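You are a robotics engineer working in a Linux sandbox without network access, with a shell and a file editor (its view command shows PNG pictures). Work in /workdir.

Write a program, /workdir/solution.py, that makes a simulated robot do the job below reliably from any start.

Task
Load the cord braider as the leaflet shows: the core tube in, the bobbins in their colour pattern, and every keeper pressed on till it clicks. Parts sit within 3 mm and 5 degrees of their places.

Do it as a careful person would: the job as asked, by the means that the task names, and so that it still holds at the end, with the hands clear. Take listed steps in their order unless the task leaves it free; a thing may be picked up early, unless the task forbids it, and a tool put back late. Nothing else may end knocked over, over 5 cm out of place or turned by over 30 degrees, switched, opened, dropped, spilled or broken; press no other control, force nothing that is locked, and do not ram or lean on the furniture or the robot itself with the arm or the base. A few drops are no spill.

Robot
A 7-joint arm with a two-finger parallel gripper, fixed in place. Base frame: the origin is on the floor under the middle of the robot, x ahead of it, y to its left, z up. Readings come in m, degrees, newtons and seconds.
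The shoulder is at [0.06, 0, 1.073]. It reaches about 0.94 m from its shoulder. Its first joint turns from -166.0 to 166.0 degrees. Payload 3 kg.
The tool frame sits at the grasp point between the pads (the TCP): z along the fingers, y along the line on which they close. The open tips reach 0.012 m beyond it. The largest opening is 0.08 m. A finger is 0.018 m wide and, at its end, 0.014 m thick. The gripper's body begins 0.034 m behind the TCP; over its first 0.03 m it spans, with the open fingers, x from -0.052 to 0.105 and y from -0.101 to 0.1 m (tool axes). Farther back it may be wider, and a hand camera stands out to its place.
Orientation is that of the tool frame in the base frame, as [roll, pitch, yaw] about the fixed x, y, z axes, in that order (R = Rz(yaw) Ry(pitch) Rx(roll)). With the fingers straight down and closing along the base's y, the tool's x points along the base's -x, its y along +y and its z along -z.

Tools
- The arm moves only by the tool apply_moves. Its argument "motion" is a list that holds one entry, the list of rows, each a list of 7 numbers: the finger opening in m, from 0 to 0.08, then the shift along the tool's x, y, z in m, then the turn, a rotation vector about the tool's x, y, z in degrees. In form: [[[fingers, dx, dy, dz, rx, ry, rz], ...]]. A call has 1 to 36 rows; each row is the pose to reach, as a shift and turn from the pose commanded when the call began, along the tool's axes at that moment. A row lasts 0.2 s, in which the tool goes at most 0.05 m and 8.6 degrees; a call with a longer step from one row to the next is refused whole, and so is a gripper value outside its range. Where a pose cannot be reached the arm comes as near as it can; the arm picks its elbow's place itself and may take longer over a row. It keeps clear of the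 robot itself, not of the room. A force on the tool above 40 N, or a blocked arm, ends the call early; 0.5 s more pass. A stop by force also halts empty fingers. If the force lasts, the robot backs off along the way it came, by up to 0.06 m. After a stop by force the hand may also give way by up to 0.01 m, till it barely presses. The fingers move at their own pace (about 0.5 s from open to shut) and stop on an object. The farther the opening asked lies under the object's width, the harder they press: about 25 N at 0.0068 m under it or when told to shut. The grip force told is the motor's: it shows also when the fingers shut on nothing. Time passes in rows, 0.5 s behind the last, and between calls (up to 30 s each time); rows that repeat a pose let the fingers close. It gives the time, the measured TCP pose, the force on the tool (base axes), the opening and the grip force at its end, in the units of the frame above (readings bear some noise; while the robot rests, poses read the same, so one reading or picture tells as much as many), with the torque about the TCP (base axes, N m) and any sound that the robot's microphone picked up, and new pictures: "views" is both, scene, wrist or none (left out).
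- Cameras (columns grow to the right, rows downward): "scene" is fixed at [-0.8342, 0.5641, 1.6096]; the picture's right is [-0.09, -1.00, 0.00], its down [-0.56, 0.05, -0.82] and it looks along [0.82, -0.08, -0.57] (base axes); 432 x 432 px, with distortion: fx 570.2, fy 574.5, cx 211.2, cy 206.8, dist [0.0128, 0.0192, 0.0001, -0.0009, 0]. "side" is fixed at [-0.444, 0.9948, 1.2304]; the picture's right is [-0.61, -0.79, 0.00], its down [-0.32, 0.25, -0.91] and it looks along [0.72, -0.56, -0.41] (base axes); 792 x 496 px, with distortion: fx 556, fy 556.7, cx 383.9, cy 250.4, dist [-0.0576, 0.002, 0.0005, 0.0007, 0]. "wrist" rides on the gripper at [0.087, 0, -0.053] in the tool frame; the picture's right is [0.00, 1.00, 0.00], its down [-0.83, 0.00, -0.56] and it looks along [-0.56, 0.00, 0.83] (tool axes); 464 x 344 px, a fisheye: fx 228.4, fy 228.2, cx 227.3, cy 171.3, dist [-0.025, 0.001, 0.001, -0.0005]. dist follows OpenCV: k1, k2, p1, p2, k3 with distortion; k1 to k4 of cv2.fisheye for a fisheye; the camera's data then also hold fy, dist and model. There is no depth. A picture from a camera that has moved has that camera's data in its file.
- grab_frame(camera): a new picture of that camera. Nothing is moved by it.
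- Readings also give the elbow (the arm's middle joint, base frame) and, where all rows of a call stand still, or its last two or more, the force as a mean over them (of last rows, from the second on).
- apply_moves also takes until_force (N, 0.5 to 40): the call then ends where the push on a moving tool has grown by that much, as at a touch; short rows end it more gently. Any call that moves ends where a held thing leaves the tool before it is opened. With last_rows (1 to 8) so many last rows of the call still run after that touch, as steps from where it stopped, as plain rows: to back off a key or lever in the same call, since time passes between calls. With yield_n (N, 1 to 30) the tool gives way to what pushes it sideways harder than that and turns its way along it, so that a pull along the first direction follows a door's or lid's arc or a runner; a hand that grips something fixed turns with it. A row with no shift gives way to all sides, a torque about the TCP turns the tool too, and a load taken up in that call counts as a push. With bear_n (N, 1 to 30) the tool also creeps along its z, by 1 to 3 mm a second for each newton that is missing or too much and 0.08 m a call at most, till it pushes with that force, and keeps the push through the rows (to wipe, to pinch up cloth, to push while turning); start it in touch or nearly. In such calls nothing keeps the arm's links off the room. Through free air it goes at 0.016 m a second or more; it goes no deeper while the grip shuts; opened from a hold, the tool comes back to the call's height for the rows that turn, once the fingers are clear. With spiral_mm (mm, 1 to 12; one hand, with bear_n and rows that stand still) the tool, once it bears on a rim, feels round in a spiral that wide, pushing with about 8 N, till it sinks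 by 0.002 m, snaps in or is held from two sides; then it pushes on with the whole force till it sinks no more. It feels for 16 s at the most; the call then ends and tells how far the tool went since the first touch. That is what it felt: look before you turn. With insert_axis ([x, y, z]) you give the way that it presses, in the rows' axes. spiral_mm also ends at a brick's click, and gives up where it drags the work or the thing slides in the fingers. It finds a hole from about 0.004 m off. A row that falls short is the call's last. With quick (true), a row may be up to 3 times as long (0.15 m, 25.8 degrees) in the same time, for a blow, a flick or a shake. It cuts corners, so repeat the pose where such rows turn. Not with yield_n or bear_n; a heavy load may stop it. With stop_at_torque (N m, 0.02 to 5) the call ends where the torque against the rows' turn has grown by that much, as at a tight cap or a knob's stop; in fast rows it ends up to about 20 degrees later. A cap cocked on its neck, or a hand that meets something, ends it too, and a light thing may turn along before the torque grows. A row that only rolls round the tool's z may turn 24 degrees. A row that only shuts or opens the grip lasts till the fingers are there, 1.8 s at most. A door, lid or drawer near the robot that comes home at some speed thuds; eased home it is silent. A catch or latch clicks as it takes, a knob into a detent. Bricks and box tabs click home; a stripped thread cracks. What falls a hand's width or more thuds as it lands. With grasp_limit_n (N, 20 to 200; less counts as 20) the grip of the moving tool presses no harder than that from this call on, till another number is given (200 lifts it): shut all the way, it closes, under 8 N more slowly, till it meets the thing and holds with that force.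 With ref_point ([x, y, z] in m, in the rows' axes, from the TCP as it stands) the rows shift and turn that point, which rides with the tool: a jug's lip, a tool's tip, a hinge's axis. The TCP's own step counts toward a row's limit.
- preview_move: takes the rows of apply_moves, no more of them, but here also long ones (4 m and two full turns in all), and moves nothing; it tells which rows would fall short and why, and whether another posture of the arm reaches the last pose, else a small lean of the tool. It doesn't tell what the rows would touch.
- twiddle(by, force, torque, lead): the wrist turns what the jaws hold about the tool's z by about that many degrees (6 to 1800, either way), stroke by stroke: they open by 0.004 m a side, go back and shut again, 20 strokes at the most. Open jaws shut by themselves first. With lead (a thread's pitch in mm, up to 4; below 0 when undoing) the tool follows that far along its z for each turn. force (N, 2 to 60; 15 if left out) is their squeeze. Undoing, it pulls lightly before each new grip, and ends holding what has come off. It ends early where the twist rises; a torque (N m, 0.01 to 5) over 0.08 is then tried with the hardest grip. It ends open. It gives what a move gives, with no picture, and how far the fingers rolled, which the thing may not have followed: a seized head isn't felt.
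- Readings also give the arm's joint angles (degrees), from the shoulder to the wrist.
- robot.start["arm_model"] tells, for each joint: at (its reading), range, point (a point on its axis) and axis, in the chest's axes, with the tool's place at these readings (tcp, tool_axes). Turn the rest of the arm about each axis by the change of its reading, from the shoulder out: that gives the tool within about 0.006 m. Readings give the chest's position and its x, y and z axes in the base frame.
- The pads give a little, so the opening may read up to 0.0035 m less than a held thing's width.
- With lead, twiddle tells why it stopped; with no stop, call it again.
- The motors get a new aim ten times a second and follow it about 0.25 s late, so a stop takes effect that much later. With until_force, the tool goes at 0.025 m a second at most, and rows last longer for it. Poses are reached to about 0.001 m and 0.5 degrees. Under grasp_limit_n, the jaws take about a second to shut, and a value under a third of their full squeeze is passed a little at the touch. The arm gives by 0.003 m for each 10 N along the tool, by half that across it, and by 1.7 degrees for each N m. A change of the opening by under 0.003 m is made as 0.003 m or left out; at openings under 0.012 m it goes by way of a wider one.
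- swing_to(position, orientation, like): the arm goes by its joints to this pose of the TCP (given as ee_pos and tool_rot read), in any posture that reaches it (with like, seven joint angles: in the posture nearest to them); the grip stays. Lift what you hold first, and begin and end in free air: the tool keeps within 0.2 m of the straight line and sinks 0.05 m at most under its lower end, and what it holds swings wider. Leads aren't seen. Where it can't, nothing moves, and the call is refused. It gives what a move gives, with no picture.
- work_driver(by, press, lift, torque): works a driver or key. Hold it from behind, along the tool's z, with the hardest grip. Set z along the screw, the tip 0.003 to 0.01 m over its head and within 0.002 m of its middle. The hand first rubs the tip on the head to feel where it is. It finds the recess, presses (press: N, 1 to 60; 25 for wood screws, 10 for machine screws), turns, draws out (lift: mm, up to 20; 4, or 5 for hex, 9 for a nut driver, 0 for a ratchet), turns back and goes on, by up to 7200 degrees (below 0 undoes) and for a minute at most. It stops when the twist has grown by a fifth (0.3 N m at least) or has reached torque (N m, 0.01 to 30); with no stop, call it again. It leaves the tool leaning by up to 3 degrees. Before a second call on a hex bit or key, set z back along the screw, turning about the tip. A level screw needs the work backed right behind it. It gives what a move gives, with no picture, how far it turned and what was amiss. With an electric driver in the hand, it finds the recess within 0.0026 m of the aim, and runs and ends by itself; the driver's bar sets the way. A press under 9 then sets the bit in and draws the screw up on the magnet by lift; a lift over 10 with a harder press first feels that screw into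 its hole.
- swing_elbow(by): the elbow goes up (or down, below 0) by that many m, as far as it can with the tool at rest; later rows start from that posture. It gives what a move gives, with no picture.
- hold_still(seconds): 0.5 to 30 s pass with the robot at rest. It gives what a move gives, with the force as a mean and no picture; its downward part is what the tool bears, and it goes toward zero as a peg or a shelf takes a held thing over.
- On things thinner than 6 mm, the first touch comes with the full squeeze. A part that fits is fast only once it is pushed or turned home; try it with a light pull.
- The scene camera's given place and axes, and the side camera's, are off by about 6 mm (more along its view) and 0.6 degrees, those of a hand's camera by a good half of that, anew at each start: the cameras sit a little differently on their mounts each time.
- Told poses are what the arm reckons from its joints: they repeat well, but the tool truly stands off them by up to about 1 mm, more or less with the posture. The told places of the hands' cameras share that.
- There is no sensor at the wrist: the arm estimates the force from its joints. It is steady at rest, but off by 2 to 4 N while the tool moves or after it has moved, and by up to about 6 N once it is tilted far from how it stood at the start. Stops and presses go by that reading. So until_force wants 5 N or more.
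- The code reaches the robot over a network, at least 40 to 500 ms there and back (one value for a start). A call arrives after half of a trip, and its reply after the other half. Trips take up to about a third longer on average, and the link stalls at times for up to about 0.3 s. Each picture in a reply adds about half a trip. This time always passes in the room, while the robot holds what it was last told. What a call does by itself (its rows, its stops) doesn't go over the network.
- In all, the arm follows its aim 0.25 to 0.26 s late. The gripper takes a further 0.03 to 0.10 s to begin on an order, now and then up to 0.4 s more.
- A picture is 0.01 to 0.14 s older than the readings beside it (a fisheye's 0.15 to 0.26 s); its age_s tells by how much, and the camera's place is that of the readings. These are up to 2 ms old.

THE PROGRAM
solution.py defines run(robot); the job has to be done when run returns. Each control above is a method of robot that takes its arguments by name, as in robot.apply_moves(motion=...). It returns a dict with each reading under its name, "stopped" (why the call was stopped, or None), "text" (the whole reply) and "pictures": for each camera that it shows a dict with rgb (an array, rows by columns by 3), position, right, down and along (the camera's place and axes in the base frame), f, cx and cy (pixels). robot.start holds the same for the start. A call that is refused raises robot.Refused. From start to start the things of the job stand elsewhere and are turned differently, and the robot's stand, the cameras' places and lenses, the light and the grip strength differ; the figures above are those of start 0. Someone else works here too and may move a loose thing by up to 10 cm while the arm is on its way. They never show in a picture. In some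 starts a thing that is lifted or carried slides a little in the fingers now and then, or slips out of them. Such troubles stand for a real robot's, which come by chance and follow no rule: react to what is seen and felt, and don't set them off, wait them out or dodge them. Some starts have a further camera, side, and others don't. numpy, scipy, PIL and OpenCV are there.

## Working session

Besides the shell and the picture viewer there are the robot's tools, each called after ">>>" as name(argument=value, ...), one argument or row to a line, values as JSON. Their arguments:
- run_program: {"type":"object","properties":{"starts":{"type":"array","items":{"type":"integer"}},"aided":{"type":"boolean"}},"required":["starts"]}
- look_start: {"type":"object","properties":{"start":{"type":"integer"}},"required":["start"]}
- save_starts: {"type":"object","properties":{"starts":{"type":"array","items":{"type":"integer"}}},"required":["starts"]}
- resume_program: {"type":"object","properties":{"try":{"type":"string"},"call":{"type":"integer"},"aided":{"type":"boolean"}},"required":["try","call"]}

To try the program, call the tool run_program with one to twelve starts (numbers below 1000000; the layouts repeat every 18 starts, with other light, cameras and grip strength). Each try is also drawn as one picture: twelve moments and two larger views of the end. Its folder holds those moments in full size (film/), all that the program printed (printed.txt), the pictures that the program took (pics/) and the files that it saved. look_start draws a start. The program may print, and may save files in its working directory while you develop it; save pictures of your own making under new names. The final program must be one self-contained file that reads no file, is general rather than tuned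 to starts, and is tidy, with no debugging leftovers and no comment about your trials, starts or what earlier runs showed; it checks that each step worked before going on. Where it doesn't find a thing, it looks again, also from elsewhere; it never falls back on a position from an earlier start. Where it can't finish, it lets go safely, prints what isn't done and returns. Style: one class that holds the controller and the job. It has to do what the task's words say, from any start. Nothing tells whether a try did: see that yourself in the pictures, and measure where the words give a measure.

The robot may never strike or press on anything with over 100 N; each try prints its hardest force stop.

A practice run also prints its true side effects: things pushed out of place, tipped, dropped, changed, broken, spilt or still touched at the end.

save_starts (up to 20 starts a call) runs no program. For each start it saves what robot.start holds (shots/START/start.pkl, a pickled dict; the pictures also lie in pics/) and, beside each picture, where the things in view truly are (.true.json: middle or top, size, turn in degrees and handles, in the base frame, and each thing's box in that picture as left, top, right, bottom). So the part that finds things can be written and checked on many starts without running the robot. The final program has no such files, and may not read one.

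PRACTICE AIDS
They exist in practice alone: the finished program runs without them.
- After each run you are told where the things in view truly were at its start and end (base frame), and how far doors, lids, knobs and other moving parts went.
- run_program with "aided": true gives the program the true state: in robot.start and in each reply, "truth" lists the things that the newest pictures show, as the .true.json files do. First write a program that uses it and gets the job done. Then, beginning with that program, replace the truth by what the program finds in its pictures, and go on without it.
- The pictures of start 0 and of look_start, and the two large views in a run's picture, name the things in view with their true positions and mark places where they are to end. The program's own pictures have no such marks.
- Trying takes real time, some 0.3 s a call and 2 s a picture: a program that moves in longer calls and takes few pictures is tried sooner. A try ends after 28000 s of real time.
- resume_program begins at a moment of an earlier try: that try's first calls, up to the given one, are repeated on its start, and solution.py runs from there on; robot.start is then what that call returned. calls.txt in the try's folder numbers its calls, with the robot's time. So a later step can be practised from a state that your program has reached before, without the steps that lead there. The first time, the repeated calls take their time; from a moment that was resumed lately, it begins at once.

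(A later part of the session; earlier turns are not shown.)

```bash
cd /workdir; cat dev/src/a_head.py dev/src/b_geo.py
```

```text
"""Loads a cord braider as its leaflet shows: the core tube, the bobbins, the keepers.

Lengths are in metres, angles in degrees. A pose of the hand is (x, y, z, yaw, pitch): the jaws
close level, the hand's camera looks along yaw, and pitch tips the fingers that way. "North" is
the side of the braider with the yellow drive box, which is on top in the leaflet's plan view.
"""
from types import SimpleNamespace as Record

import cv2
import numpy as np
from scipy.spatial import cKDTree
from scipy.spatial.transform import Rotation

UP = np.array([0.0, 0.0, 1.0])

# The braider. Heights count from the top of its eight horn gears.
BENCH_GUESS = 0.74
GEARS_OVER_BENCH = 0.0433
GEAR_RING, GEAR_RADIUS, GEAR_HOLE = 0.085, 0.0312, 0.0037
DECK_RADIUS = 0.130
BUSH_RADIUS, BUSH_TOP, BUSH_FLOOR = 0.0148, 0.0044, -0.0253
SPINDLE_RINGS, SPINDLE_RADIUS, SPINDLE_TOP = (0.1075, 0.0625), 0.004, 0.077
CARRIER_RADIUS, CARRIER_TOP = 0.0173, 0.0127
DRIVE_BOX = ((0.115, -0.04, -GEARS_OVER_BENCH), (0.164, 0.04, -0.002))
LUGS = [((-0.011, y, -GEARS_OVER_BENCH), (0.011, y + 0.022, -0.035)) for y in (-0.152, 0.13)]

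# The leaflet, an A3 sheet that leans back on the bench.
SHEET_WIDTH, SHEET_HEIGHT, SHEET_LEAN = 0.42, 0.297, 26
PLAN_VIEW = (-0.072, 0.063)  # from the sheet's lower right corner

# What a pixel shows.
OTHER, BENCH, RED, YELLOW, WOOD, GREY, BLIND = range(7)

# The loose things: the labels of their pixels, their shape, and how far under the top to grip.
BOBBIN = dict(radius=0.018, length=0.052, rounding=0.0005, grip_depth=0.009)
KINDS = {
    "tube": Record(labels=[YELLOW], radius=0.007, length=0.07, rounding=0.001, grip_depth=0.004),
    "holder": Record(labels=[WOOD, YELLOW], radius=0.02, length=0.02, rounding=0.001),
    "red": Record(labels=[RED], **BOBBIN),
    "gold": Record(labels=[YELLOW], **BOBBIN),
    "white": Record(labels=[GREY], **BOBBIN),
    "keeper": Record(labels=[GREY], radius=0.0103, length=0.0165, rounding=0.002, grip_depth=0.001),
}
STANDING = ("holder", "red", "gold", "white", "keeper")
KEEPER_DEPTH = 0.010

# Places to look over the bench from: north and west of the braider, and the view's turn from north.
LOOKOUTS = ((0.1, -0.3, -60), (-0.03, -0.33, 0), (0.12, 0, 180), (0.1, 0.3, 90), (-0.03, 0.35, 0),
            (0.15, 0.4, 150), (0.15, 0.15, 45), (-0.1, 0.1, 90), (-0.1, -0.1, -45),
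            (0.15, -0.15, 135), (0.15, -0.4, 90))
MAP_STEP = 0.01

# The robot.
OPEN = 0.08
CAMERA_PLACE = np.array([0.087, 0.0, -0.053])
TOUCH = 8  # newtons
ROOM_NEEDED, ROOM_WANTED = 0.002, 0.008
TWISTS = np.arange(-105, 196, 5.0)
WRIST_BEHIND, WRIST_ASIDE, WRIST_REACH = 0.207, 0.088, 0.708
ROW_SHIFT, ROW_TURN, ROWS_PER_CALL = 0.04, 7.5, 36


class Unfinished(Exception):
    """The job cannot be carried on."""


def heading(angle):
    """The level unit vector at this angle from the base's x."""
    a = np.radians(angle)
    return np.stack([np.cos(a), np.sin(a), 0 * a], -1)


def tool_axes(yaw, pitch):
    turn = Rotation.from_euler("yz", np.stack([-pitch, yaw], -1), degrees=True)
    return turn.as_matrix() * [-1, 1, -1]


def grid(*axes):
    return np.stack(np.meshgrid(*axes, indexing="ij"), -1)


def box_points(low, high, spacing):
    axes = [np.linspace(a, b, 2 + int((b - a) / spacing)) for a, b in zip(low, high)]
    return grid(*axes).reshape(-1, 3)


def circle(radius, count):
    return radius * heading(np.arange(count) * 360 / count)


def column_points(radius, bottom, top, spacing=0.005):
    """Points on the side and the top of an upright cylinder."""
    rings = [(radius, z) for z in np.linspace(bottom, top, 2 + int((top - bottom) / 0.01))]
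    rings += [(r, top) for r in np.arange(radius - 0.012, 0, -0.012)]
    return np.vstack([circle(r, max(8, int(6.3 * r / spacing))) + z * UP for r, z in rings])


def hand_boxes(opening):
    """The fingers, the body, its fittings and the camera as (low, high) corners in tool axes."""
    gap = opening / 2
    boxes = []
    for low, high in (((-0.009, gap, -0.008), (0.009, gap + 0.015, 0.012)),
                      ((-0.0105, gap + 0.003, -0.034), (0.0105, gap + 0.027, -0.008))):
        boxes += [(low, high), ((low[0], -high[1], low[2]), (high[0], -low[1], high[2]))]
    return np.array(boxes + [((-0.022, -0.102, -0.060), (0.022, 0.102, -0.034)),
                             ((-0.032, -0.102, -0.100), (0.032, 0.102, -0.060)),
                             ((-0.053, -0.018, -0.085), (-0.020, 0.018, -0.042)),
                             ((0.072, -0.018, -0.090), (0.113, 0.018, -0.045)),
                             ((0.030, -0.008, -0.100), (0.080, 0.008, -0.068)),
                             ((-0.045, -0.092, -0.160), (0.045, 0.102, -0.100)),
                             ((-0.046, -0.046, -0.270), (0.046, 0.046, -0.160))])


def raised(pose, height):
    return pose + [0, 0, height, 0, 0]


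def told_camera(picture):
    axes = Rotation.from_matrix([picture["right"], picture["down"], picture["along"]]).as_matrix()
    fisheye = picture.get("model") == "fisheye"
    bend = picture.get("dist", [0, 0])
    return Record(rgb=picture["rgb"], eye=np.array(picture["position"], float), axes=axes,
                  f=np.array([picture["f"], picture.get("fy", picture["f"])]),
                  c=np.array([picture["cx"], picture["cy"]]), fisheye=fisheye,
                  k=np.array(bend[:4 if fisheye else 2], float))


def adjusted(cam, change):
    """The camera after a shift (3), a turn (3) and a change of f, cx, cy and k1."""
    new = Record(**vars(cam))
    new.eye = cam.eye + change[:3] @ cam.axes
    new.axes = Rotation.from_rotvec(-change[3:6], degrees=True).as_matrix() @ cam.axes
    new.f, new.c, new.k = cam.f + change[6], cam.c + change[7:9], cam.k.copy()
    new.k[0] += change[9]
    return new


def project(cam, points):
    q = (points - cam.eye) @ cam.axes.T
    off_axis = np.hypot(q[..., 0], q[..., 1]) + 1e-12
    a = np.arctan2(off_axis, q[..., 2])
    a = np.minimum(a, 1.4) if cam.fisheye else np.tan(np.minimum(a, 0.9))
    bent = a * np.polyval([*cam.k[::-1], 1], a * a)
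    return q[..., :2] * (bent / off_axis)[..., None] * cam.f + cam.c


def sample(image, pixels, outside=0):
    """The image's values at these pixel positions, an array of rows or of rows and columns."""
    where = np.atleast_3d(pixels.T).T.astype(np.float32)
    values = cv2.remap(image, where, None, cv2.INTER_LINEAR, borderValue=(outside,) * 3)
    return values if pixels.ndim == 3 else values[0]


def silhouettes(cam, solids, margin=0):
    """A mask of the pixels that these convex solids, each given by points, cover."""
    mask = np.zeros(cam.rgb.shape[:2], np.uint8)
    for points in solids:
        corners = np.round(project(cam, points) * 16).astype(np.int32)
        cv2.fillConvexPoly(mask, cv2.convexHull(corners), 1, shift=4)
    return cv2.dilate(mask, disc(margin)) > 0


def disc(radius):
    steps = np.arange(-int(radius), int(radius) + 1)
    return (np.hypot(*np.meshgrid(steps, steps)) <= radius + 0.01).astype(np.uint8)


def correlate(image, template, mask):
    """Normalised correlation with a masked template, at each pixel of the image."""
    count = mask.sum()
    template = (template - (template * mask).sum() / count) * mask
    total, squares = cv2.filter2D(image, -1, mask), cv2.filter2D(image * image, -1, mask)
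    spread = np.sqrt(np.maximum(squares - total * total / count, 0) + 0.01 * count)
    return cv2.filter2D(image, -1, template / np.linalg.norm(template)) / spread


def gear_template(turn, step):
    """The bright gears on the dark deck seen from above, and the mask of the deck."""
    count = int(DECK_RADIUS / step)
    offsets = grid(*[np.arange(-count, count + 1) * step] * 2)
    gears = GEAR_RING * heading(turn + 45 * np.arange(8))[:, :2]
    bright = np.linalg.norm(offsets[:, :, None] - gears, axis=3).min(2) < GEAR_RADIUS - 0.001
    deck = np.linalg.norm(offsets, axis=2) < DECK_RADIUS - 0.002
    return cv2.GaussianBlur(bright.astype(np.float32), (0, 0), 0.8), deck.astype(np.float32)


def plan_template(scale, step):
    """The printed plan view: grey gears on a dark deck on white paper, and its mask."""
    gears, deck = (np.pad(layer, 6) for layer in gear_template(0, step / scale))
    return 1 - deck + 0.5 * gears, np.float32(disc(len(deck) // 2))


def gear_rims():
    """Points on the braider's sharp edges, and the way from bright to dark at each."""
    points, ways = [circle(BUSH_RADIUS, 24) + BUSH_TOP * UP], [circle(1, 24)]
    between_notches = (np.arange(16, 75, 6) + 90 * np.arange(4)[:, None]).ravel()
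    for angle in 45 * np.arange(8):
        rim, hole = heading(angle + between_notches), circle(1, 8)
        middle = GEAR_RING * heading(angle)
        points += [middle + GEAR_RADIUS * rim, middle + GEAR_HOLE * hole]
        ways += [rim, -hole]
    return np.vstack(points), np.vstack(ways)


def edge_normals(cam, points, ways):
    """Unit normals in the picture of level edges, on the side that the ways point to."""
    pixels = project(cam, points)
    along = project(cam, points + 1e-4 * np.cross(UP, ways)) - pixels
    normals = along[:, ::-1] * [1, -1] / np.linalg.norm(along, axis=1)[:, None]
    across = project(cam, points + 1e-4 * ways) - pixels
    return normals * np.sign((across * normals).sum(1))[:, None]


def find_edges(image, pixels, normals, reach):
    """Where a grey image falls most, or a colour image changes most, along each normal."""
    steps = np.arange(-reach - 1, reach + 1.01, 0.5)
    values = sample(image, pixels[:, None] + steps[:, None] * normals[:, None])
    fall = values[:, :-2] - values[:, 2:]
    if fall.ndim == 3:
        fall = np.linalg.norm(fall, axis=2)
    peak = np.clip(fall.argmax(1), 1, fall.shape[1] - 2)
    before, at, after = (fall[np.arange(len(fall)), peak + i] for i in (-1, 0, 1))
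    fraction = np.clip((before - after) / (2 * (before - 2 * at + after) - 1e-9), -1, 1)
    edges = pixels + (steps[peak + 1] + fraction / 2)[:, None] * normals
    return edges, np.where((at >= before) & (at >= after), at, 0)


def edge_equations(model, x, edges, normals, tolerance):
    """Robust normal equations for a step of x that brings the pixels model(x) onto the edges."""
    pixels = model(x)
    miss = ((edges - pixels) * normals).sum(1)
    slopes = np.stack([((model(x + d) - pixels) * normals).sum(1) / 0.01
                       for d in 0.01 * np.eye(len(x))], 1)
    weights = 1 / (tolerance ** 2 + miss ** 2)
    return slopes.T @ (weights[:, None] * slopes), slopes.T @ (weights * miss), miss


def chroma(rgb):
    """Red over green and green over blue, as shares of the brightness."""
    r, g, b = np.moveaxis(np.float32(rgb), -1, 0)
    return np.stack([r - g, g - b], -1) / (r + g + b + 40)[..., None]


def labelled(rgb, bench_chroma=None):
    shares = chroma(rgb)
    red, yellow = np.moveaxis(shares, -1, 0)
    labels = np.full(red.shape, OTHER, np.uint8)
    labels[(np.abs(red) < 0.1) & (np.abs(yellow) < 0.06)] = GREY
    labels[red > 0.1] = RED
    labels[(red > 0.02) & (yellow > 0.3 * red + 0.025)] = WOOD
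    labels[(yellow > 0.06) & (yellow > 1.25 * red) & (red > -0.1)] = YELLOW
    if bench_chroma is not None:
        labels[np.linalg.norm(shares - bench_chroma, axis=-1) < 0.075] = BENCH
    return labels


def labels_at(cam, points):
    return labels_under(cam, project(cam, points))


def labels_under(cam, pixels):
    columns, rows = np.moveaxis(np.round(pixels).astype(int), -1, 0)
    height, width = cam.labels.shape
    inside = (rows >= 0) & (rows < height) & (columns >= 0) & (columns < width)
    return np.where(inside, cam.labels[rows % height, columns % width], BLIND)


def share(labels, *wanted):
    """How much of what can be seen here bears one of the wanted labels."""
    return np.isin(labels, wanted).sum() / max(1, (labels != BLIND).sum())


def part_points(kind, middle, axis=UP, shrink=0.0):
    """Points on the rims of a part, whose hull is its shape."""
    shape = KINDS[kind]
    radius, half, cut = shape.radius - shrink, shape.length / 2 - shrink, shape.rounding
    rings = ((radius, -half), (radius, half - cut), (radius - cut, half))
    return middle + np.vstack([circle(r, 32) + z * UP for r, z in rings]) @ axes_along(axis)


def part_surface(part):
    shape = KINDS[part.kind]
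    column = column_points(shape.radius, -shape.length / 2, shape.length / 2)
    return part.middle + column @ axes_along(part.axis)


def axes_turned(angle):
    return np.array([heading(angle), heading(angle + 90), UP])


def axes_along(axis):
    side = np.cross(axis, [0.6, 0.6, 0.53])
    side /= np.linalg.norm(side)
    return np.array([side, np.cross(axis, side), axis])


def outline(cam, points, count=60):
    """Evenly spaced points on a convex solid's outline, and the outward normals in the picture."""
    pixels = project(cam, points)
    hull = cv2.convexHull(np.float32(pixels), returnPoints=False)[:, 0]
    loop = np.append(hull, hull[0])
    run = np.append(0, np.cumsum(np.linalg.norm(np.diff(pixels[loop], axis=0), axis=1)))
    stations = np.linspace(0, run[-1], count, endpoint=False)
    rim = np.stack([np.interp(stations, run, column) for column in points[loop].T], 1)
    pixels = project(cam, rim)
    along = np.roll(pixels, -1, 0) - np.roll(pixels, 1, 0)
    return rim, along[:, ::-1] * [1, -1] / (np.linalg.norm(along, axis=1)[:, None] + 1e-9)


def fit_outline(cam, kind, middle, axis, shifts, turns=(), reaches=(3, 2, 2)):
    """Moves a part along the given shifts and turns until its outline lies on edges.

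    Each shift and turn is as long as that error is likely to be. Gives the part with the share of
    its outline that lies on an edge, and the labels just inside and just outside of it.
    """
    shifts, turns = np.reshape(shifts, (-1, 3)), np.reshape(turns, (-1, 3))

    def placed(x):
        turn = Rotation.from_rotvec(x[len(shifts):] @ turns, degrees=True).as_matrix()
        return middle + x[:len(shifts)] @ shifts, turn

    x = np.zeros(len(shifts) + len(turns))
    for reach in reaches:
        place, turn = placed(x)
        rim, normals = outline(cam, part_points(kind, place, turn @ axis))
        own = (rim - place) @ turn

        def model(x):
            place, turn = placed(x)
            return project(cam, place + own[sharp] @ turn.T)

        pixels = project(cam, rim)
        inside = labels_under(cam, 0.65 * pixels + 0.35 * pixels.mean(0))
        outside = labels_under(cam, pixels + 3 * normals)
        edges, strength = find_edges(cam.contrast, pixels, normals, reach)
        seen = (labels_under(cam, pixels) != BLIND) & (outside != BLIND)
        sharp = seen & (strength > 4)
        matrix, vector, miss = edge_equations(model, x, edges[sharp], normals[sharp], reach / 3)
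        x += np.linalg.solve(matrix + np.eye(len(x)), vector - x)
    place, turn = placed(x)
    return Record(kind=kind, middle=place, axis=turn @ axis, seen=seen.mean(), inside=inside,
                  outside=outside, support=(np.abs(miss) < 0.9).sum() / max(1, seen.sum()))
```

```bash
cd /workdir; cat dev/src/c_arm.py dev/src/d_braider.py dev/src/e_parts.py
```

```text
class BraiderLoader:
    """The controller and the job."""

    def __init__(self, robot):
        self.robot = robot
        self.reading = robot.start
        self.grip = OPEN
        self.clicks = 0
        self.shoulder = np.add(robot.start["chest position"], robot.start["arm_model"]["point"][0])
        wrist = told_camera(robot.start["pictures"]["wrist"])
        self.camera_offset = wrist.axes @ (wrist.eye - robot.start["ee_pos"])
        self.correction = np.zeros(10)
        self.centre = self.north = self.bench = self.bench_chroma = None
        self.sheet = self.floor = self.floor_seen = None
        self.parts, self.mounted, self.held = [], [], None
        self.pictures = 0

    # Moving the arm

    def tool(self):
        """The measured place and axes of the tool."""
        axes = Rotation.from_euler("xyz", self.reading["tool_rot"], degrees=True).as_matrix()
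        return np.array(self.reading["ee_pos"], float), axes

    def pose(self):
        place, axes = self.tool()
        yaw = np.degrees(np.arctan2(-axes[0, 1], axes[1, 1]))
        pitch = np.degrees(np.arctan2(axes[:, 2] @ heading(yaw), -axes[2, 2]))
        return np.array([*place, yaw, pitch])

    def polar(self, pose):
        """A pose as radius and bearing from the shoulder, height, twist of the wrist and pitch."""
        x, y = pose[:2] - self.shoulder[:2]
        bearing = np.degrees(np.arctan2(y, x))
        twist = (pose[3] - bearing + 135) % 360 - 135
        return np.array([np.hypot(x, y), bearing, pose[2], twist, pose[4]])

    def from_polar(self, radius, bearing, height, twist, pitch):
        x, y, _ = self.shoulder + radius * heading(bearing)
        return np.array([x, y, height, bearing + twist, pitch])

    def route(self, stops):
        """Poses a row apart that swing round the shoulder from stop to stop, pausing at each."""
        poses = []
        for a, b in zip(map(self.polar, stops[:-1]), map(self.polar, stops[1:])):
            d = b - a
            length = np.linalg.norm([d[0], np.radians(d[1]) * max(a[0], b[0]), d[2]])
            count = 1 + int(max(length / ROW_SHIFT, np.hypot(d[1] + d[3], d[4]) / ROW_TURN))
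            poses += [self.from_polar(*step) for step in [*np.linspace(a, b, count + 1)[1:], b]]
        return np.array(poses)

    def rows(self, poses):
        place, axes = self.tool()
        turns = [Rotation.from_matrix(axes.T @ tool_axes(*pose[3:])) for pose in poses]
        return [[self.grip, *((pose[:3] - place) @ axes), *turn.as_rotvec(degrees=True)]
                for pose, turn in zip(poses, turns)]

    def apply(self, rows, **options):
        self.reading = self.robot.apply_moves(motion=[np.array(rows, float).tolist()], **options)
        self.clicks += "snap" in str(self.reading.get("heard"))
        return not self.reading["stopped"]

    def move(self, *stops, **options):
        """Goes through the stops; tells whether it came to the last one unhindered."""
        poses = self.route([self.pose(), *stops])
        return all(self.apply(self.rows(poses[first:first + ROWS_PER_CALL]), **options)
                   for first in range(0, len(poses), ROWS_PER_CALL))

    def settle(self, pose):
        """Takes out what is left of the error at a pose in free air."""
        for _ in range(3):
            if np.linalg.norm((self.pose() - pose)[:3]) < 0.0004:
                break
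            self.move(pose)
        return np.linalg.norm((self.pose() - pose)[:3]) < 0.002

    def nudge(self, shift, rows=1, **options):
        """Shifts the aim, whatever the load on the tool, and rests there for a steady force."""
        steps = np.r_[np.linspace(0, 1, rows + 1)[1:], 1, 1]
        return self.apply([[self.grip, *(step * shift @ self.tool()[1]), 0, 0, 0] for step in steps],
                          **options)

    def force(self):
        return np.array(self.reading.get("mean force", self.reading["wrist_force"]))

        self.grip = opening
        self.nudge(np.zeros(3))

    def reachable(self, stops):
        """Whether the arm says that it can follow the route through these stops."""
        poses = self.route([self.pose(), *stops])
        poses = poses[::-1][::1 + len(poses) // ROWS_PER_CALL][::-1]
        try:
            reply = self.robot.preview_move(motion=[np.array(self.rows(poses), float).tolist()])
        except self.robot.Refused:
            return False
        return "would fall short" not in reply

    # Pictures

    def snapshot(self):
        """A picture of the hand's camera, with the state of the hand."""
        shot = told_camera(self.robot.grab_frame(camera="wrist")["pictures"]["wrist"])
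        shot.place, shot.tool = self.tool()
        shot.eye = shot.place + self.camera_offset @ shot.axes
        shot.opening = self.reading["opening"]
        return shot

    def look_from(self, pose):
        self.move(pose)
        return self.snapshot()

    def developed(self, shot, hiding=()):
        """A shot with the camera corrected and its pixels labelled; solids may hide some."""
        cam = adjusted(shot, self.correction)
        smooth = cv2.GaussianBlur(np.float32(cam.rgb), (0, 0), 0.7)
        cam.contrast = smooth @ np.float32([[1, 0, 0.2], [-1, 1, 0.2], [0, -1, 0.2]])
        cam.brightness = smooth.mean(2)
        cam.labels = labelled(smooth, self.bench_chroma)
        hand = [box_points((low[0], y, low[2]), (high[0], min(y + 0.02, high[1]), high[2]), 0.01)
                for low, high in hand_boxes(shot.opening)[:6]
                for y in np.arange(low[1], high[1], 0.02)]
        rows, columns = np.indices(cam.labels.shape)
        cam.labels[np.hypot(columns - cam.c[0], rows - cam.c[1]) > cam.f[0]] = BLIND
        cam.labels[silhouettes(cam, [cam.place + points @ cam.tool.T for points in hand], 6)] = BLIND
        cam.labels[silhouettes(cam, hiding, 1)] = BLIND
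        return cam

    # Finding the braider and calibrating the hand's camera on it

    def on_braider(self, local):
        """Base coordinates of points given as north, west and up from the braider's centre."""
        return self.centre + np.asarray(local) @ axes_turned(self.north)

    def spindle(self, index):
        """The foot of a spindle, counted anticlockwise from the north."""
        return self.on_braider(SPINDLE_RINGS[index % 2] * heading(45 * index) + CARRIER_TOP * UP)

    def carriers(self):
        shapes = (column_points(CARRIER_RADIUS, -CARRIER_TOP, 0),
                  column_points(SPINDLE_RADIUS, 0, SPINDLE_TOP - CARRIER_TOP))
        return [self.spindle(index) + shape for index in range(8) for shape in shapes]

    def match_braider(self, cam, around, span, height):
        """The best match of the gears at this height: score, centre and the drive box's side."""
        step = 0.004
        offsets = np.arange(-span, span, step)
        plane = grid(around[0] + offsets, around[1] + offsets, [height])[:, :, 0]
        image = np.log(sample(cam.rgb.min(2), project(cam, plane)) + np.float32(12))
        turns = np.arange(0, 45, 3)
        scores = np.array([correlate(image, *gear_template(turn, step)) for turn in turns])
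        best = np.unravel_index(scores.argmax(), scores.shape)
        centre, sides = plane[best[1:]], turns[best[0]] + 45 * np.arange(8)
        patch = box_points((0.135, -0.03, 0), (0.165, 0.03, 0), 0.004)
        patches = np.array([centre + patch @ axes_turned(side) for side in sides])
        yellow = (labelled(sample(cam.rgb, project(cam, patches))) == YELLOW).mean(1)
        return scores[best], centre, sides[np.argmax(yellow)], max(yellow)

    def above(self, point, height, twist, pitch=0.0, ahead=0.0):
        """A pose at this height over the point, or so far ahead of it along the view."""
        yaw = self.polar(np.array([*point, 0, 0]))[1] + twist
        return np.array([*(point + ahead * heading(yaw))[:2], height, yaw, pitch])

    def braider_guesses(self):
        """Where the fixed cameras suggest that the braider stands, then places all round."""
        height = BENCH_GUESS + GEARS_OVER_BENCH
        for name in ("scene", "side"):
            if name in self.robot.start["pictures"]:
                cam = told_camera(self.robot.start["pictures"][name])
                score, centre, _, _ = self.match_braider(cam, self.shoulder, 0.85, height)
                if score > 0.4 and 0.3 < np.linalg.norm((centre - self.shoulder)[:2]) < 0.72:
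                    yield centre
        bearing = self.polar(self.pose())[1]
        for swing in (0, -25, -50, 25, 50, -75, 75, -100):
            yield np.array([*(self.shoulder + 0.45 * heading(bearing + swing))[:2], height])

    def find_braider(self):
        height = max(self.pose()[2], BENCH_GUESS + 0.3)
        for guess in self.braider_guesses():
            for _ in range(2):
                cam = self.look_from(self.above(guess, height, -60, pitch=-10, ahead=0.03))
                score, centre, north, yellow = max(
                    (self.match_braider(cam, guess, 0.3, guess[2] + dz)
                     for dz in np.arange(-0.045, 0.05, 0.015)), key=lambda match: match[0])
                if score < 0.5:
                    break
                if yellow > 0.4 and np.linalg.norm((centre - guess)[:2]) < 0.08:
                    self.centre, self.north = centre, north
                    return cam
                guess = centre
        raise Unfinished("the braider was not found")

    def calibration_shots(self):
        shots = []
        for twist, over, pitch, ahead in ((-100, 0.20, 0, 0.0), (-70, 0.13, 0, -0.03),
                                          (-35, 0.22, 20, -0.10), (0, 0.16, -20, 0.06),
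                                          (30, 0.12, 0, 0.02), (60, 0.22, 0, -0.06),
                                          (90, 0.14, 15, -0.05), (120, 0.20, -15, 0.02),
                                          (155, 0.13, 0, -0.04), (190, 0.20, 0, 0.0)):
            pose = self.above(self.centre, self.centre[2] + over, twist, pitch, ahead)
            shots.append(self.look_from(pose))
        return shots

    def calibrate(self, shots):
        """Fits the braider's pose and the camera's errors to the gears' edges in all shots.

        The unknowns are scaled by how far each may be expected to be off: the braider's place
        and turn, the camera's errors, a bias of all edges, and each shot's own error of pose.
        """
        spread = np.array([0.02, 0.02, 0.02, 5, *[0.004] * 3, *[0.5] * 3, 2, 2, 2, 0.004, 0.3,
                           *[0.0002] * 3, *[0.03] * 3])
        shared = len(spread) - 6
        start = np.array([*self.centre, self.north])
        points, ways = gear_rims()
        greys = [cv2.GaussianBlur(np.float32(shot.rgb).mean(2), (0, 0), 0.6) for shot in shots]
        blinds = [self.developed(shot).labels == BLIND for shot in shots]
        x = np.zeros(shared + 6 * len(shots))

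        def arrange(shot, scaled):
            values = scaled * spread
            *centre, self.north = start + values[:4]
            self.centre = np.array(centre)
            return adjusted(shot, values[4:14] + np.pad(values[shared:], (0, 4))), values[14]

        for shift, reach, tolerance in ((16, 3, 4), (8, 3, 2), (0, 3, 1), (0, 2, 0.5), (0, 2, 0.5)):
            matrix, vector, misses = np.eye(len(x)), -x.copy(), []
            for number, (shot, grey, blind) in enumerate(zip(shots, greys, blinds)):
                own = np.r_[:shared, shared + 6 * number:shared + 6 * number + 6]
                cam, _ = arrange(shot, x[own])
                rims = self.on_braider(points)
                pixels = project(cam, rims)
                normals = edge_normals(cam, rims, self.on_braider(ways) - self.centre)
                hidden = np.float32(blind | silhouettes(cam, self.carriers(), 2))
                seen = sample(hidden, pixels, outside=1) == 0
                pixels, normals = pixels[seen], normals[seen]
                shifts = grid(*[np.arange(-shift, shift + 1)] * 2).reshape(-1, 1, 2)
                contrast = (sample(grey, pixels + shifts - normals)
                            - sample(grey, pixels + shifts + normals))
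                pixels += shifts[np.clip(contrast, -15, 15).sum(1).argmax()]
                edges, strength = find_edges(grey, pixels, normals, reach)
                sharp = strength > 4

                def model(scaled):
                    cam, bias = arrange(shot, scaled)
                    return project(cam, self.on_braider(points[seen][sharp])) + bias * normals[sharp]

                block, pull, miss = edge_equations(model, x[own], edges[sharp], normals[sharp],
                                                   tolerance if not shift else 5 * tolerance)
                gain = (5 if shift else 1) ** 2
                matrix[np.ix_(own, own)] += gain * block
                vector[own] += gain * pull
                misses.append(miss)
            x += np.linalg.solve(matrix, vector)
        arrange(shots[0], np.pad(x[:shared], (0, 6)))
        self.correction = x[4:14] * spread[4:14]
        self.bench = self.centre[2] - GEARS_OVER_BENCH
        self.debug = x[:shared] * spread[:shared], x[shared:].reshape(-1, 6) * spread[shared:], [(len(m), round(float(np.median(np.abs(m))), 2)) for m in misses]
        return np.median(np.abs(np.concatenate(misses)))

    # Keeping track of the bench and the loose parts

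    def braider_solids(self):
        body = [column_points(DECK_RADIUS, -GEARS_OVER_BENCH, 0), box_points(*DRIVE_BOX, 0.004)]
        body += [box_points(*lug, 0.005) for lug in LUGS]
        return ([self.on_braider(points) for points in body] + self.carriers()
                + [part_surface(part) for part in self.mounted])

    def start_map(self, shots):
        """Learns the bench's colour round the braider, and lays a grid for where it is seen."""
        ring = self.on_braider(circle(0.17, 90) - GEARS_OVER_BENCH * UP)
        colours = []
        for cam in (self.developed(shot, self.braider_solids()) for shot in shots):
            colours.append(sample(cam.rgb, project(cam, ring))[labels_at(cam, ring) != BLIND])
        self.bench_chroma = np.median(chroma(np.vstack(colours)), 0)
        self.floor = self.bench_grid(self.centre, 0.9, MAP_STEP)
        self.floor_seen = np.zeros(self.floor.shape[:2], bool)

    def bench_grid(self, around, span, step):
        offsets = np.arange(-span, span, step)
        return grid(around[0] + offsets, around[1] + offsets, [self.bench])[:, :, 0]

    def standing_candidates(self, cam):
        """Places where a part's colour fills its upper and lower end, with the bench all round."""
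        step = 0.0025
        floor = self.bench_grid(cam.place, 1.3 * (cam.eye[2] - self.bench), step)
        layers = {height: labels_at(cam, floor + height * UP)
                  for height in {0} | {KINDS[kind].length for kind in STANDING}}
        for kind in STANDING:
            shape = KINDS[kind]
            core = disc(shape.radius / step - 0.5)
            ring = disc(shape.radius / step + 3) - np.pad(disc(shape.radius / step + 1), 2)
            filled = around = 0
            for layer in (layers[0], layers[shape.length]):
                own, bench = np.float32(np.isin(layer, shape.labels)), np.float32(layer == BENCH)
                filled += cv2.filter2D(own - bench, -1, core / core.sum() / 2)
                around += cv2.filter2D(bench, -1, ring / ring.sum() / 2)
            score = cv2.GaussianBlur(filled + around, (0, 0), 0.5)
            for foot in floor[(score == cv2.dilate(score, core)) & (filled > 0.25) & (around > 0.2)]:
                yield kind, foot + shape.length / 2 * UP

    def believable(self, cam, part):
        """Whether a fitted outline lies on edges, with the part's colour in it and bench outside."""
        shape = KINDS[part.kind]
        if GREY in shape.labels:
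            core, around = (np.median(sample(cam.brightness, project(cam, outline(
                cam, part_points(part.kind, part.middle, part.axis, shrink))[0])))
                for shrink in (0.004, -0.008))
            if (core > 0.95 * around) != (part.kind == "white"):
                return False
        if part.kind == "holder" and share(part.inside, WOOD) < 0.25:
            return False
        if part.kind == "tube":
            return part.seen > 0.55 and share(part.inside, YELLOW) > 0.4
        return (part.seen > 0.55 and part.support > 0.6 and share(part.inside, *shape.labels) > 0.7
                and share(part.outside, BENCH) > 0.5)

    def open_bench(self):
        """The map's cells where the bench was seen or is only hidden by something small."""
        seen = self.floor_seen | (np.linalg.norm(self.floor - self.centre, axis=2) < 0.17)
        return cv2.morphologyEx(np.uint8(seen), cv2.MORPH_CLOSE, disc(0.04 / MAP_STEP))

    def map_value(self, layer, points):
        cells = (points[..., :2] - self.floor[0, 0, :2]) / MAP_STEP
        return sample(np.float32(layer), cells[..., ::-1])

    def detect(self, cam):
        """The parts that stand on the bench in this picture."""
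        found, bench = [], self.open_bench()
        candidates = [(part.kind, part.middle) for part in self.parts if part.kind in STANDING]
        candidates += self.standing_candidates(cam)
        for kind, middle in candidates:
            if (any(p.kind == kind and np.linalg.norm(p.middle - middle) < 0.015 for p in found)
                    or self.behind_sheet(middle) or self.map_value(bench, middle[None])[0] < 0.5
                    or labels_at(cam, middle) == BLIND):
                continue
            play = 0.0003 if kind == "tube" else 0.01
            part = fit_outline(cam, kind, middle, UP, play * np.eye(3)[:2])
            part.range = np.linalg.norm(part.middle - cam.eye)
            if part.range < 0.55 and self.believable(cam, part):
                found.append(part)
                if kind == "holder":
                    rise = (KINDS["tube"].length - KINDS["holder"].length) / 2
                    candidates.append(("tube", part.middle + rise * UP))
        return found

    def observe(self, shot=None):
        """Brings the map and the list of loose parts up to date with a picture."""
        hiding = self.braider_solids()
        if self.held:
            hiding.append(part_points(self.held.kind, *self.held_in_room(), shrink=-0.002))
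        cam = self.developed(shot or self.snapshot(), hiding)
        self.pictures += 1
        self.floor_seen |= labels_at(cam, self.floor) == BENCH
        self.parts = [part for part in self.parts if (labels_at(cam, part_points(
            part.kind, part.middle, part.axis, KINDS[part.kind].radius / 2)) == BENCH).mean() < 0.5]
        for new in self.detect(cam):
            self.remember(new)
        return cam

    def remember(self, new):
        """Merges a sighting with the known part at its place; near views count for most."""
        new.weight, new.picture, new.sightings = new.range ** -4, self.pictures, 1
        for part in self.parts:
            gap = np.linalg.norm(part.middle - new.middle)
            if part.kind == new.kind and gap < 1.6 * KINDS[new.kind].radius:
                if gap > 0.002 + 0.012 * (new.range + part.range):
                    part.weight = 0
                part.weight += new.weight
                part.middle = part.middle + (new.middle - part.middle) * new.weight / part.weight
                part.range, part.picture = min(part.range, new.range), new.picture
                part.sightings += 1
                return
        self.parts.append(new)

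    def known(self, kind):
        return [part for part in self.parts if part.kind == kind]

    def lookout(self, north, west, yaw):
        """Looks down from high over this place of the bench, or from as near to it as it can."""
        pose = np.array([*self.on_braider([north, west, 0.22]), self.north + yaw, -10])
        radius, bearing, height, twist, pitch = self.polar(pose)
        for pull in (0, 0.06):
            if self.travel(self.from_polar(np.clip(radius, 0.33, 0.70) - pull, bearing, height,
                                           np.clip(twist, TWISTS[0], TWISTS[-1]), pitch)):
                self.observe()
                return

    def search(self, enough):
        """Looks over the bench from ever more places until enough() holds."""
        for turn in (0, 90):
            for north, west, yaw in LOOKOUTS:
                if enough():
                    return True
                self.lookout(north, west, yaw + turn)
        return enough()
```

```bash
cd /workdir; cat dev/src/f_leaflet.py dev/src/g_plan.py dev/src/h_hand.py dev/src/z_job.py
```

```text
    # Reading the leaflet

    def leaflet_foot(self, cam, side):
        """The sheet whose straight foot hides the bench on this side of the braider, or None."""
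        step = 0.0025
        local = grid(np.arange(0.15, 0.46, step), np.arange(-0.4, 0.4, 2 * step))
        floor = self.centre + local @ [heading(side), heading(side + 90)] - GEARS_OVER_BENCH * UP
        labels = labels_at(cam, floor)
        depth = int(0.06 / step)
        beyond = np.lib.stride_tricks.sliding_window_view(labels[1:], depth, axis=0)
        starts = (labels[:-depth] == BENCH) & (beyond != BENCH).all(2) & (beyond[..., 0] == GREY)
        points = floor[:-depth][starts & (starts.cumsum(0) == 1)]
        if len(points) < 30:
            return None
        lines = [np.abs(depths[:, None] - depths) < 0.003
                 for depths in heading(side + np.arange(-30, 30.1, 0.5)) @ points.T]
        points = points[max(np.vstack(lines), key=np.sum)]
        right = np.linalg.svd(points - points.mean(0))[2][0]
        right *= np.sign(right @ heading(side - 90))
        along = (points - points.mean(0)) @ right
        if len(points) < 30 or not 0.7 < np.ptp(along) / SHEET_WIDTH < 1.1:
            return None
        back, lean = np.cross(UP, right), np.radians(SHEET_LEAN)
        return Record(corner=points.mean(0) + along.max() * right, back=back,
                      axes=np.array([right, np.cos(lean) * UP + np.sin(lean) * back]))

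    def find_leaflet(self):
        for side in self.north + np.array([0, 20, -20, 60, -60, 100, -100]):
            twist = self.polar(np.array([*self.centre, side, 0]))[3]
            pose = self.above(self.centre, self.centre[2] + 0.2, np.clip(twist, *TWISTS[[0, -1]]), 8)
            shot = self.look_from(pose)
            self.sheet = self.leaflet_foot(self.developed(shot, self.braider_solids()), side)
            if self.sheet:
                return shot
        raise Unfinished("the leaflet was not found")

    def sheet_points(self):
        """Points on the leaflet's face and on the ends of the stand behind it."""
        sheet = self.sheet
        face = box_points((-SHEET_WIDTH, 0, 0), (0, SHEET_HEIGHT, 0), 0.01)[::2, :2] @ sheet.axes
        ends = [x * sheet.axes[0] + up * sheet.axes[1] + depth * sheet.back
                for x in (-SHEET_WIDTH, 0) for up in np.arange(0, SHEET_HEIGHT, 0.015)
                for depth in np.arange(0, 0.8 * (SHEET_HEIGHT - up), 0.015)]
        return sheet.corner + np.vstack([face, ends])

    def behind_sheet(self, points, margin=0.0):
        along, back = ((points - self.sheet.corner) @ way
                       for way in (self.sheet.axes[0], self.sheet.back))
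        return (along > -SHEET_WIDTH - margin) & (along < margin) & (back > -margin)

    def plan_view_colours(self, cam):
        """The bobbin colours of the printed plan view, from its top anticlockwise, or None."""
        step = 0.001
        local = grid(np.arange(-0.25, 0.08, step), np.arange(-0.01, 0.14, step))
        paper = self.sheet.corner + local @ self.sheet.axes
        image = np.log(sample(cam.brightness, project(cam, paper)) + np.float32(12))
        scales = np.arange(0.31, 0.39, 0.01)
        scores = np.array([correlate(image, *plan_template(scale, step)) for scale in scales])
        best = np.unravel_index(scores.argmax(), scores.shape)

        def printed(points):
            flat = scales[best[0]] * points[:, [1, 0]] * [-1, 1]
            return sample(cam.rgb, project(cam, paper[best[1:]] + flat @ self.sheet.axes))

        box = printed(box_points((0.135, -0.025, 0), (0.16, 0.025, 0), 0.005))
        if scores[best] < 0.75 or (labelled(box) == YELLOW).mean() < 0.6:
            return None
        paper_white = np.median(printed(circle(0.145, 8) @ axes_turned(22.5)), 0)
        colours = []
        for index in range(8):
            ring = printed(SPINDLE_RINGS[index % 2] * heading(45 * index) + circle(0.014, 24))
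            red, yellow = np.median(chroma(ring * paper_white.mean() / paper_white), 0)
            colours.append("gold" if yellow > max(0.045, 0.6 * red) else
                           "red" if red > 0.08 else "white")
        self.debug = scores[best], scales[best[0]], local[best[1:]]
        self.sheet.corner = self.sheet.corner + (local[best[1:]][0] - PLAN_VIEW[0]) * self.sheet.axes[0]
        return colours

    def read_pattern(self):
        """Reads the plan view from several places until two readings agree."""
        readings = []
        facing = np.degrees(np.arctan2(self.sheet.back[1], self.sheet.back[0]))
        for distance, pitch, turn in ((0.17, 30, 0), (0.19, 22, -15), (0.19, 22, 15), (0.22, 30, 0),
                                      (0.22, 15, -25), (0.26, 25, 25), (0.26, 15, 0)):
            slope = np.radians(pitch + 24)
            sight = np.sin(slope) * heading(facing + turn) - np.cos(slope) * UP
            eye = self.sheet.corner + PLAN_VIEW @ self.sheet.axes - distance * sight
            place = eye - tool_axes(facing + turn, pitch) @ CAMERA_PLACE
            if self.travel(np.array([*place, facing + turn, pitch])):
                colours = self.plan_view_colours(self.observe())
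                if colours and colours in readings:
                    return colours
                readings.append(colours)
        raise Unfinished("the leaflet's pattern could not be read")

    # Planning round obstacles

    def wall_points(self):
        """Tall columns wherever the bench gives way, on its far sides, to something unknown."""
        unknown = np.uint8((self.open_bench() == 0) & ~self.behind_sheet(self.floor, 0.02))
        unknown = cv2.morphologyEx(unknown, cv2.MORPH_OPEN, disc(0.04 / MAP_STEP))
        feet = self.floor[unknown > cv2.erode(unknown, disc(1))]
        inward = (self.shoulder - feet)[:, :2]
        inward /= np.linalg.norm(inward, axis=1)[:, None]
        steps = feet[:, None, :2] + np.arange(0.02, 0.2, 0.02)[:, None] * inward[:, None]
        feet = feet[self.map_value(self.floor_seen, steps).mean(1) > 0.3]
        return (feet[:, None] + np.arange(0, 0.45, 0.025)[:, None] * UP).reshape(-1, 3)

    def obstacles(self, without=()):
        loose = [part_surface(part) for part in self.parts if all(part is not x for x in without)]
        return np.vstack([self.wall_points(), self.sheet_points(), *self.braider_solids(), *loose])

    def clearances(self, poses, opening, points, carried=False):
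        """How far the hand, the wrist and a carried part stay off the points; -1 out of reach."""
        places, tools = poses[:, :3], tool_axes(poses[:, 3], poses[:, 4])
        fingers = tools[:, :, 2]
        flange = places - WRIST_BEHIND * fingers
        aside = np.cross(np.cross(fingers, self.shoulder - flange), fingers)
        aside /= np.linalg.norm(aside, axis=1)[:, None]
        wrists = flange + WRIST_ASIDE * aside
        clear = np.where(np.linalg.norm(wrists - self.shoulder, axis=1) < WRIST_REACH, 0.05, -1.0)
        boxes = hand_boxes(opening)
        if carried:
            shape = part_points(self.held.kind, self.held.middle, self.held.axis)
            boxes = np.vstack([boxes, [[shape.min(0), shape.max(0)]]])
        middles, halves = boxes.mean(1), (boxes[:, 1] - boxes[:, 0]) / 2
        lowest = places[:, 2:] + tools[:, 2] @ middles.T - np.abs(tools[:, 2]) @ halves.T
        clear = np.minimum(clear, lowest[:, 4:].min(1) - self.bench)
        for i in np.flatnonzero(clear > 0):
            near = points[np.abs(points - places[i] + 0.1 * fingers[i]).max(1) < 0.24]
            local = np.float32((near - places[i]) @ tools[i])
            local = local[np.abs(local[:, :2]).max(1) < 0.14]
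            beyond = np.abs(local[:, None] - np.float32(middles)) - np.float32(halves)
            hand = np.sqrt((np.maximum(beyond, 0) ** 2).sum(2).min(initial=1))
            hinge, forearm = np.cross(fingers[i], aside[i]), self.shoulder - wrists[i]
            balls = wrists[i] + np.array([-0.07 * hinge, 0 * hinge, 0.07 * hinge, 0.12 * forearm])
            high = near[near[:, 2] > wrists[i, 2] - 0.15]
            wrist = np.linalg.norm(high[:, None] - balls, axis=2).min(initial=1) - 0.062
            clear[i] = min(clear[i], hand, wrist)
        return clear

    def ways_to(self, goal):
        """Routes up, across and down to the goal that keep clear, the lowest first."""
        start, points = self.pose(), self.obstacles()
        hanging = KINDS[self.held.kind].length if self.held else 0.012
        lowest = max(start[2], goal[2], self.bench + KINDS["tube"].length + 0.012 + hanging)
        for height in lowest + np.arange(0, 0.2, 0.025):
            first, last = raised(start, height - start[2]), raised(goal, height - goal[2])
            drawn_in = [self.from_polar(min(radius, 0.5), *rest)
                        for radius, *rest in map(self.polar, (first, last))]
            for across in ([first, last], [first, *drawn_in, last]):
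                clear = self.clearances(self.route(across), max(self.grip, self.reading["opening"]),
                                        points, bool(self.held))
                if clear.min() > 0.012:
                    yield [*across, goal]

    def travel(self, goal):
        """Goes to the goal round everything known; tells whether it arrived."""
        for _, stops in zip(range(4), self.ways_to(goal)):
            if self.reachable(stops):
                return self.move(*stops) and self.settle(goal)
        return False

    def all_twists(self, place, pitch):
        yaws = self.polar(np.array([*place, 0, 0]))[1] + TWISTS
        return np.array([[*place, yaw, pitch] for yaw in yaws])

    def grasps(self, part, without=()):
        """Ways to take a part, the best first: with room to spare, upright, and with little twist."""
        shape, points = KINDS[part.kind], self.obstacles([part, *without])
        points = points[np.linalg.norm(points - part.middle, axis=1) < 0.45]
        found = []
        for pitch in sorted(np.arange(-50.0, 51, 5), key=abs):
            handicap = 0.0001 * abs(pitch) + (0.001 if pitch else 0)
            if found and max(grasp.merit for grasp in found) > ROOM_WANTED - handicap:
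                break
            tilt = np.radians(abs(pitch))
            height = max(part.middle[2] + shape.length / 2 - shape.grip_depth,
                         self.bench + 0.0035 + 0.012 * np.cos(tilt) + 0.009 * np.sin(tilt))
            poses = self.all_twists([*part.middle[:2], height], pitch)
            for gap, extra in ((0.012, 0), (0.007, 0.0015)):
                opening = 2 * shape.radius + gap
                room = self.clearances(poses, opening, points)
                merit = (np.minimum(room, ROOM_WANTED) - handicap - extra
                         + 0.02 * np.minimum(room, 0.025) - 1e-6 * np.abs(TWISTS - 20))
                found += [Record(pose=pose, opening=opening, room=r, merit=m)
                          for pose, r, m in zip(poses, room, merit) if r > ROOM_NEEDED]
                if room.max() > ROOM_WANTED:
                    break
        return sorted(found, key=lambda grasp: -grasp.merit)

    def placings(self, middle):
        """Poses that stand the held part upright at this place and can let go, the best first."""
        held = self.held
        poses = self.all_twists(middle, np.degrees(np.arctan2(-held.axis[0], -held.axis[2])))
        poses[:, :3] -= tool_axes(poses[:, 3], poses[:, 4]) @ held.middle
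        room = self.clearances(poses, self.release_opening(), self.obstacles())
        twisting = np.abs(TWISTS - self.polar(self.pose())[3])
        merit = np.minimum(room, ROOM_WANTED) - 1e-6 * twisting
        return [poses[i] for i in np.argsort(-merit) if room[i] > ROOM_NEEDED + 0.001]

    def free_spots(self):
        """Places on the open bench within easy reach, the roomiest and nearest first."""
        radius = np.linalg.norm((self.floor - self.shoulder)[..., :2], axis=2)
        inland = cv2.erode(self.open_bench(), disc(0.07 / MAP_STEP)) > 0
        usable = inland & (radius > 0.36) & (radius < 0.68)
        spots = self.floor[::2, ::2][usable[::2, ::2]]
        room = cKDTree(self.obstacles()[:, :2]).query(spots[:, :2])[0]
        merit = np.minimum(room, 0.09) - 0.03 * np.linalg.norm(spots - self.pose()[:3], axis=1)
        return [spots[i] for i in np.argsort(-merit) if room[i] > 0.04]

    # Handling one part

    def held_in_room(self):
        place, axes = self.tool()
        return place + axes @ self.held.middle, axes @ self.held.axis

    def release_opening(self):
        return 2 * KINDS[self.held.kind].radius + 0.008

    def holding(self):
        """Whether the part is still between the jaws; if it is not, the hand knows it from now."""
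        if self.held and abs(self.reading["opening"] - 2 * KINDS[self.held.kind].radius) > 0.004:
            self.note("lost", self.held.kind, self.reading["opening"], self.reading["stopped"])
            self.held = None
        return bool(self.held)

    def go_over(self, part):
        """Brings the open hand over a part as it will be taken; gives that grasp, or None."""
        self.grip = OPEN
        grasps = self.grasps(part)
        for grasp in grasps[:2] + grasps[2::max(1, len(grasps) // 6)]:
            view = raised(grasp.pose, max(0.055, self.bench + 0.1 - grasp.pose[2]))
            if self.travel(view) and self.reachable([grasp.pose]):
                return grasp
        return None

    def pick(self, part):
        """Takes a part, after a last look at it and its neighbours; tells whether it is held."""
        for _ in range(3):
            grasp = self.go_over(part)
            if not grasp:
                return False
            planned = part.middle
            self.observe()
            if all(part is not known for known in self.parts):
                return False
            grasp.pose[:3] += part.middle - planned
            room = self.clearances(grasp.pose[None], grasp.opening, self.obstacles([part]))[0]
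            self.note("over", part.kind, part.middle, grasp.pose[3:], "room", grasp.room, room, "moved", (part.middle - planned)[:2], "confirmed", part.picture == self.pictures, part.support)
            if (np.linalg.norm(part.middle - planned) < 0.01
                    and room > max(ROOM_NEEDED, min(grasp.room, ROOM_WANTED) - 0.002)):
                break
        else:
            return False
        view, self.grip = self.pose(), grasp.opening
        self.move(raised(grasp.pose, view[2] - grasp.pose[2]))
        if (self.move(raised(grasp.pose, 0.02), until_force=TOUCH)
                and self.move(grasp.pose, until_force=TOUCH)):
            place, axes = self.tool()
            self.set_grip(0)
            self.held = Record(kind=part.kind, middle=(part.middle - place) @ axes * [1, 0, 1],
                               axis=part.axis @ axes)
        self.parts = [known for known in self.parts if known is not part]
        if not self.holding():
            self.note("missed", self.reading["stopped"])
            self.set_grip(grasp.opening + 0.004)
        self.move(raised(self.pose(), view[2] - self.pose()[2]))
        return self.holding()

    def check_hold(self):
        """Measures how the part sits between the jaws."""
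        cam = self.developed(self.snapshot())
        _, axes = self.tool()
        fit = fit_outline(cam, self.held.kind, *self.held_in_room(),
                          axes.T * [[0.002], [0.001], [0.002]], 3 * axes[:, 1], reaches=(5, 3, 2))
        self.note("hold", self.held.kind, (fit.middle - self.held_in_room()[0]) @ axes, fit.axis @ axes - self.held.axis, fit.support, fit.seen)

    def let_go(self, height):
        self.set_grip(self.release_opening())
        self.held = None
        self.move(raised(self.pose(), height))

    def put_down(self):
        """Stands the held part on a free spot of the bench."""
        kind = self.held.kind
        spots = self.free_spots()
        for spot in spots[:60:6]:
            middle = spot + KINDS[kind].length / 2 * UP
            for pose in self.placings(middle)[:1]:
                if self.travel(raised(pose, 0.075)):
                    self.move(raised(pose, 0.01), until_force=TOUCH)
                    self.move(raised(pose, -0.001), until_force=5)
                    self.let_go(0.08)
                    self.note("put down", kind, middle)
                    self.remember(Record(kind=kind, middle=middle, axis=UP, range=0.3, support=0))
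                    self.observe()
                    return
                if not self.holding():
                    return
        raise Unfinished("no free spot was found to put a part down")

    def insert(self, seat):
        """Lowers the held part onto its spindle or into the bush; tells whether it went in."""
        poses = self.placings(seat.middle + seat.let_go * UP)
        for pose in poses[:1] + poses[1::max(1, len(poses) // 4)]:
            hover = raised(pose, seat.depth + 0.006 - seat.let_go)
            if self.travel(hover) and self.reachable([pose]):
                break
            if not self.holding():
                return False
        else:
            return False
        self.check_hold()
        entered = raised(hover, -0.006 - min(0.008, seat.depth - seat.let_go))
        ok = self.move(entered, until_force=TOUCH)
        self.note("enter", ok, (self.pose() - entered)[:3], self.force())
        if not ok and self.pose()[2] > hover[2] - 0.009:
            self.move(hover)
            return False
        ok = self.move(pose, until_force=1.5 * TOUCH)
        self.note("seat", ok, (self.pose() - pose)[:3], self.force())
        return self.holding()

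    def press(self, seat):
        """Presses a keeper home with the shut fingertips; tells whether it clicked."""
        before = self.clicks
        touch = seat.middle + (KINDS["keeper"].length / 2 + 0.0135) * UP
        over = np.array([*touch + 0.006 * UP, self.pose()[3], 0])
        self.move(raised(over, 0.02))
        self.set_grip(0)
        self.move(over)
        self.settle(over)
        self.nudge(np.zeros(3))
        rest = self.force()
        self.move(raised(over, -0.011), until_force=TOUCH)
        log = [round(self.pose()[2] - touch[2], 4)]
        for _ in range(12):
            load = self.force() - rest
            log.append(load.round(0).tolist())
            if self.clicks > before:
                break
            if not self.nudge(load * [1, 1, 0] * 0.00008 - 0.0025 * UP):
                break
        self.note("press", self.clicks - before, log, round(self.pose()[2] - touch[2], 4), self.reading["stopped"])
        self.nudge(0.03 * UP, rows=3)
        return self.clicks > before

    # The job

    def note(self, *items):
        with open("notes.txt", "a") as f:
            print(getattr(self.robot, "calls", lambda: 0)(), *[np.round(x, 4) if isinstance(x, (float, np.ndarray)) else x for x in items], file=f)

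    def seat(self, kind, index=None):
        """Where a part belongs, how deep it goes on or in, and how far above that it is let go."""
        half = KINDS[kind].length / 2
        if kind == "tube":
            foot, depth, let_go = self.centre + BUSH_FLOOR * UP, BUSH_TOP - BUSH_FLOOR, 0.002
        elif kind == "keeper":
            foot = self.spindle(index) + (SPINDLE_TOP - CARRIER_TOP - KEEPER_DEPTH) * UP
            depth, let_go = KEEPER_DEPTH, 0.002
        else:
            foot, depth, let_go = self.spindle(index), SPINDLE_TOP - CARRIER_TOP, 0.001
        return Record(kind=kind, middle=foot + half * UP, axis=UP, depth=depth, let_go=let_go)

    def choose(self, kind):
        """The known part of this kind that is best taken next."""
        if not self.search(lambda: self.known(kind)):
            raise Unfinished(f"no {kind} was found")
        best, best_merit = None, -1
        for part in sorted(self.known(kind), key=lambda p: np.linalg.norm(p.middle - self.centre)):
            for grasp in self.grasps(part)[:1]:
                if grasp.merit > best_merit:
                    best, best_merit = part, grasp.merit
            if best_merit > ROOM_WANTED - 0.001:
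                break
        if not best:
            raise Unfinished(f"no {kind} can be reached")
        return best

    def mount(self, seat):
        for _ in range(6):
            if not self.pick(self.choose(seat.kind)):
                continue
            if self.insert(seat):
                self.let_go(0.03 if seat.kind == "keeper" else 0.07)
                self.mounted.append(seat)
                if seat.kind == "keeper":
                    self.press(seat)
                else:
                    self.observe()
                return
            if self.holding():
                self.put_down()
        raise Unfinished(f"a {seat.kind} could not be put in")

    def prepare(self):
        self.find_braider()
        shots = self.calibration_shots()
        self.calibrate(shots)
        self.start_map(shots)
        for shot in shots + [self.find_leaflet()]:
            self.observe(shot)
        pattern = self.read_pattern()
        self.note("pattern", pattern, self.debug)
        for lookout in LOOKOUTS[:5]:
            self.lookout(*lookout)
        needed = ["tube", *pattern, *["keeper"] * 8]
        self.search(lambda: all(len(self.known(kind)) >= needed.count(kind) for kind in needed))
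        self.note("parts", {kind: [p.sightings for p in self.known(kind)] for kind in KINDS})
        return pattern

    def run(self):
        try:
            pattern = self.prepare()
            self.mount(self.seat("tube"))
            for index in sorted(range(8), key=lambda i: pattern.count(pattern[i]) > 2):
                self.mount(self.seat(pattern[index], index))
            for index in range(8):
                self.mount(self.seat("keeper", index))
            self.grip = OPEN
            self.look_from(self.above(self.centre, self.centre[2] + 0.22, 0))
            print("done, clicks", self.clicks)
        except Unfinished as reason:
            print("Not done:", reason, len(self.mounted))


def run(robot):
    BraiderLoader(robot).run()
```

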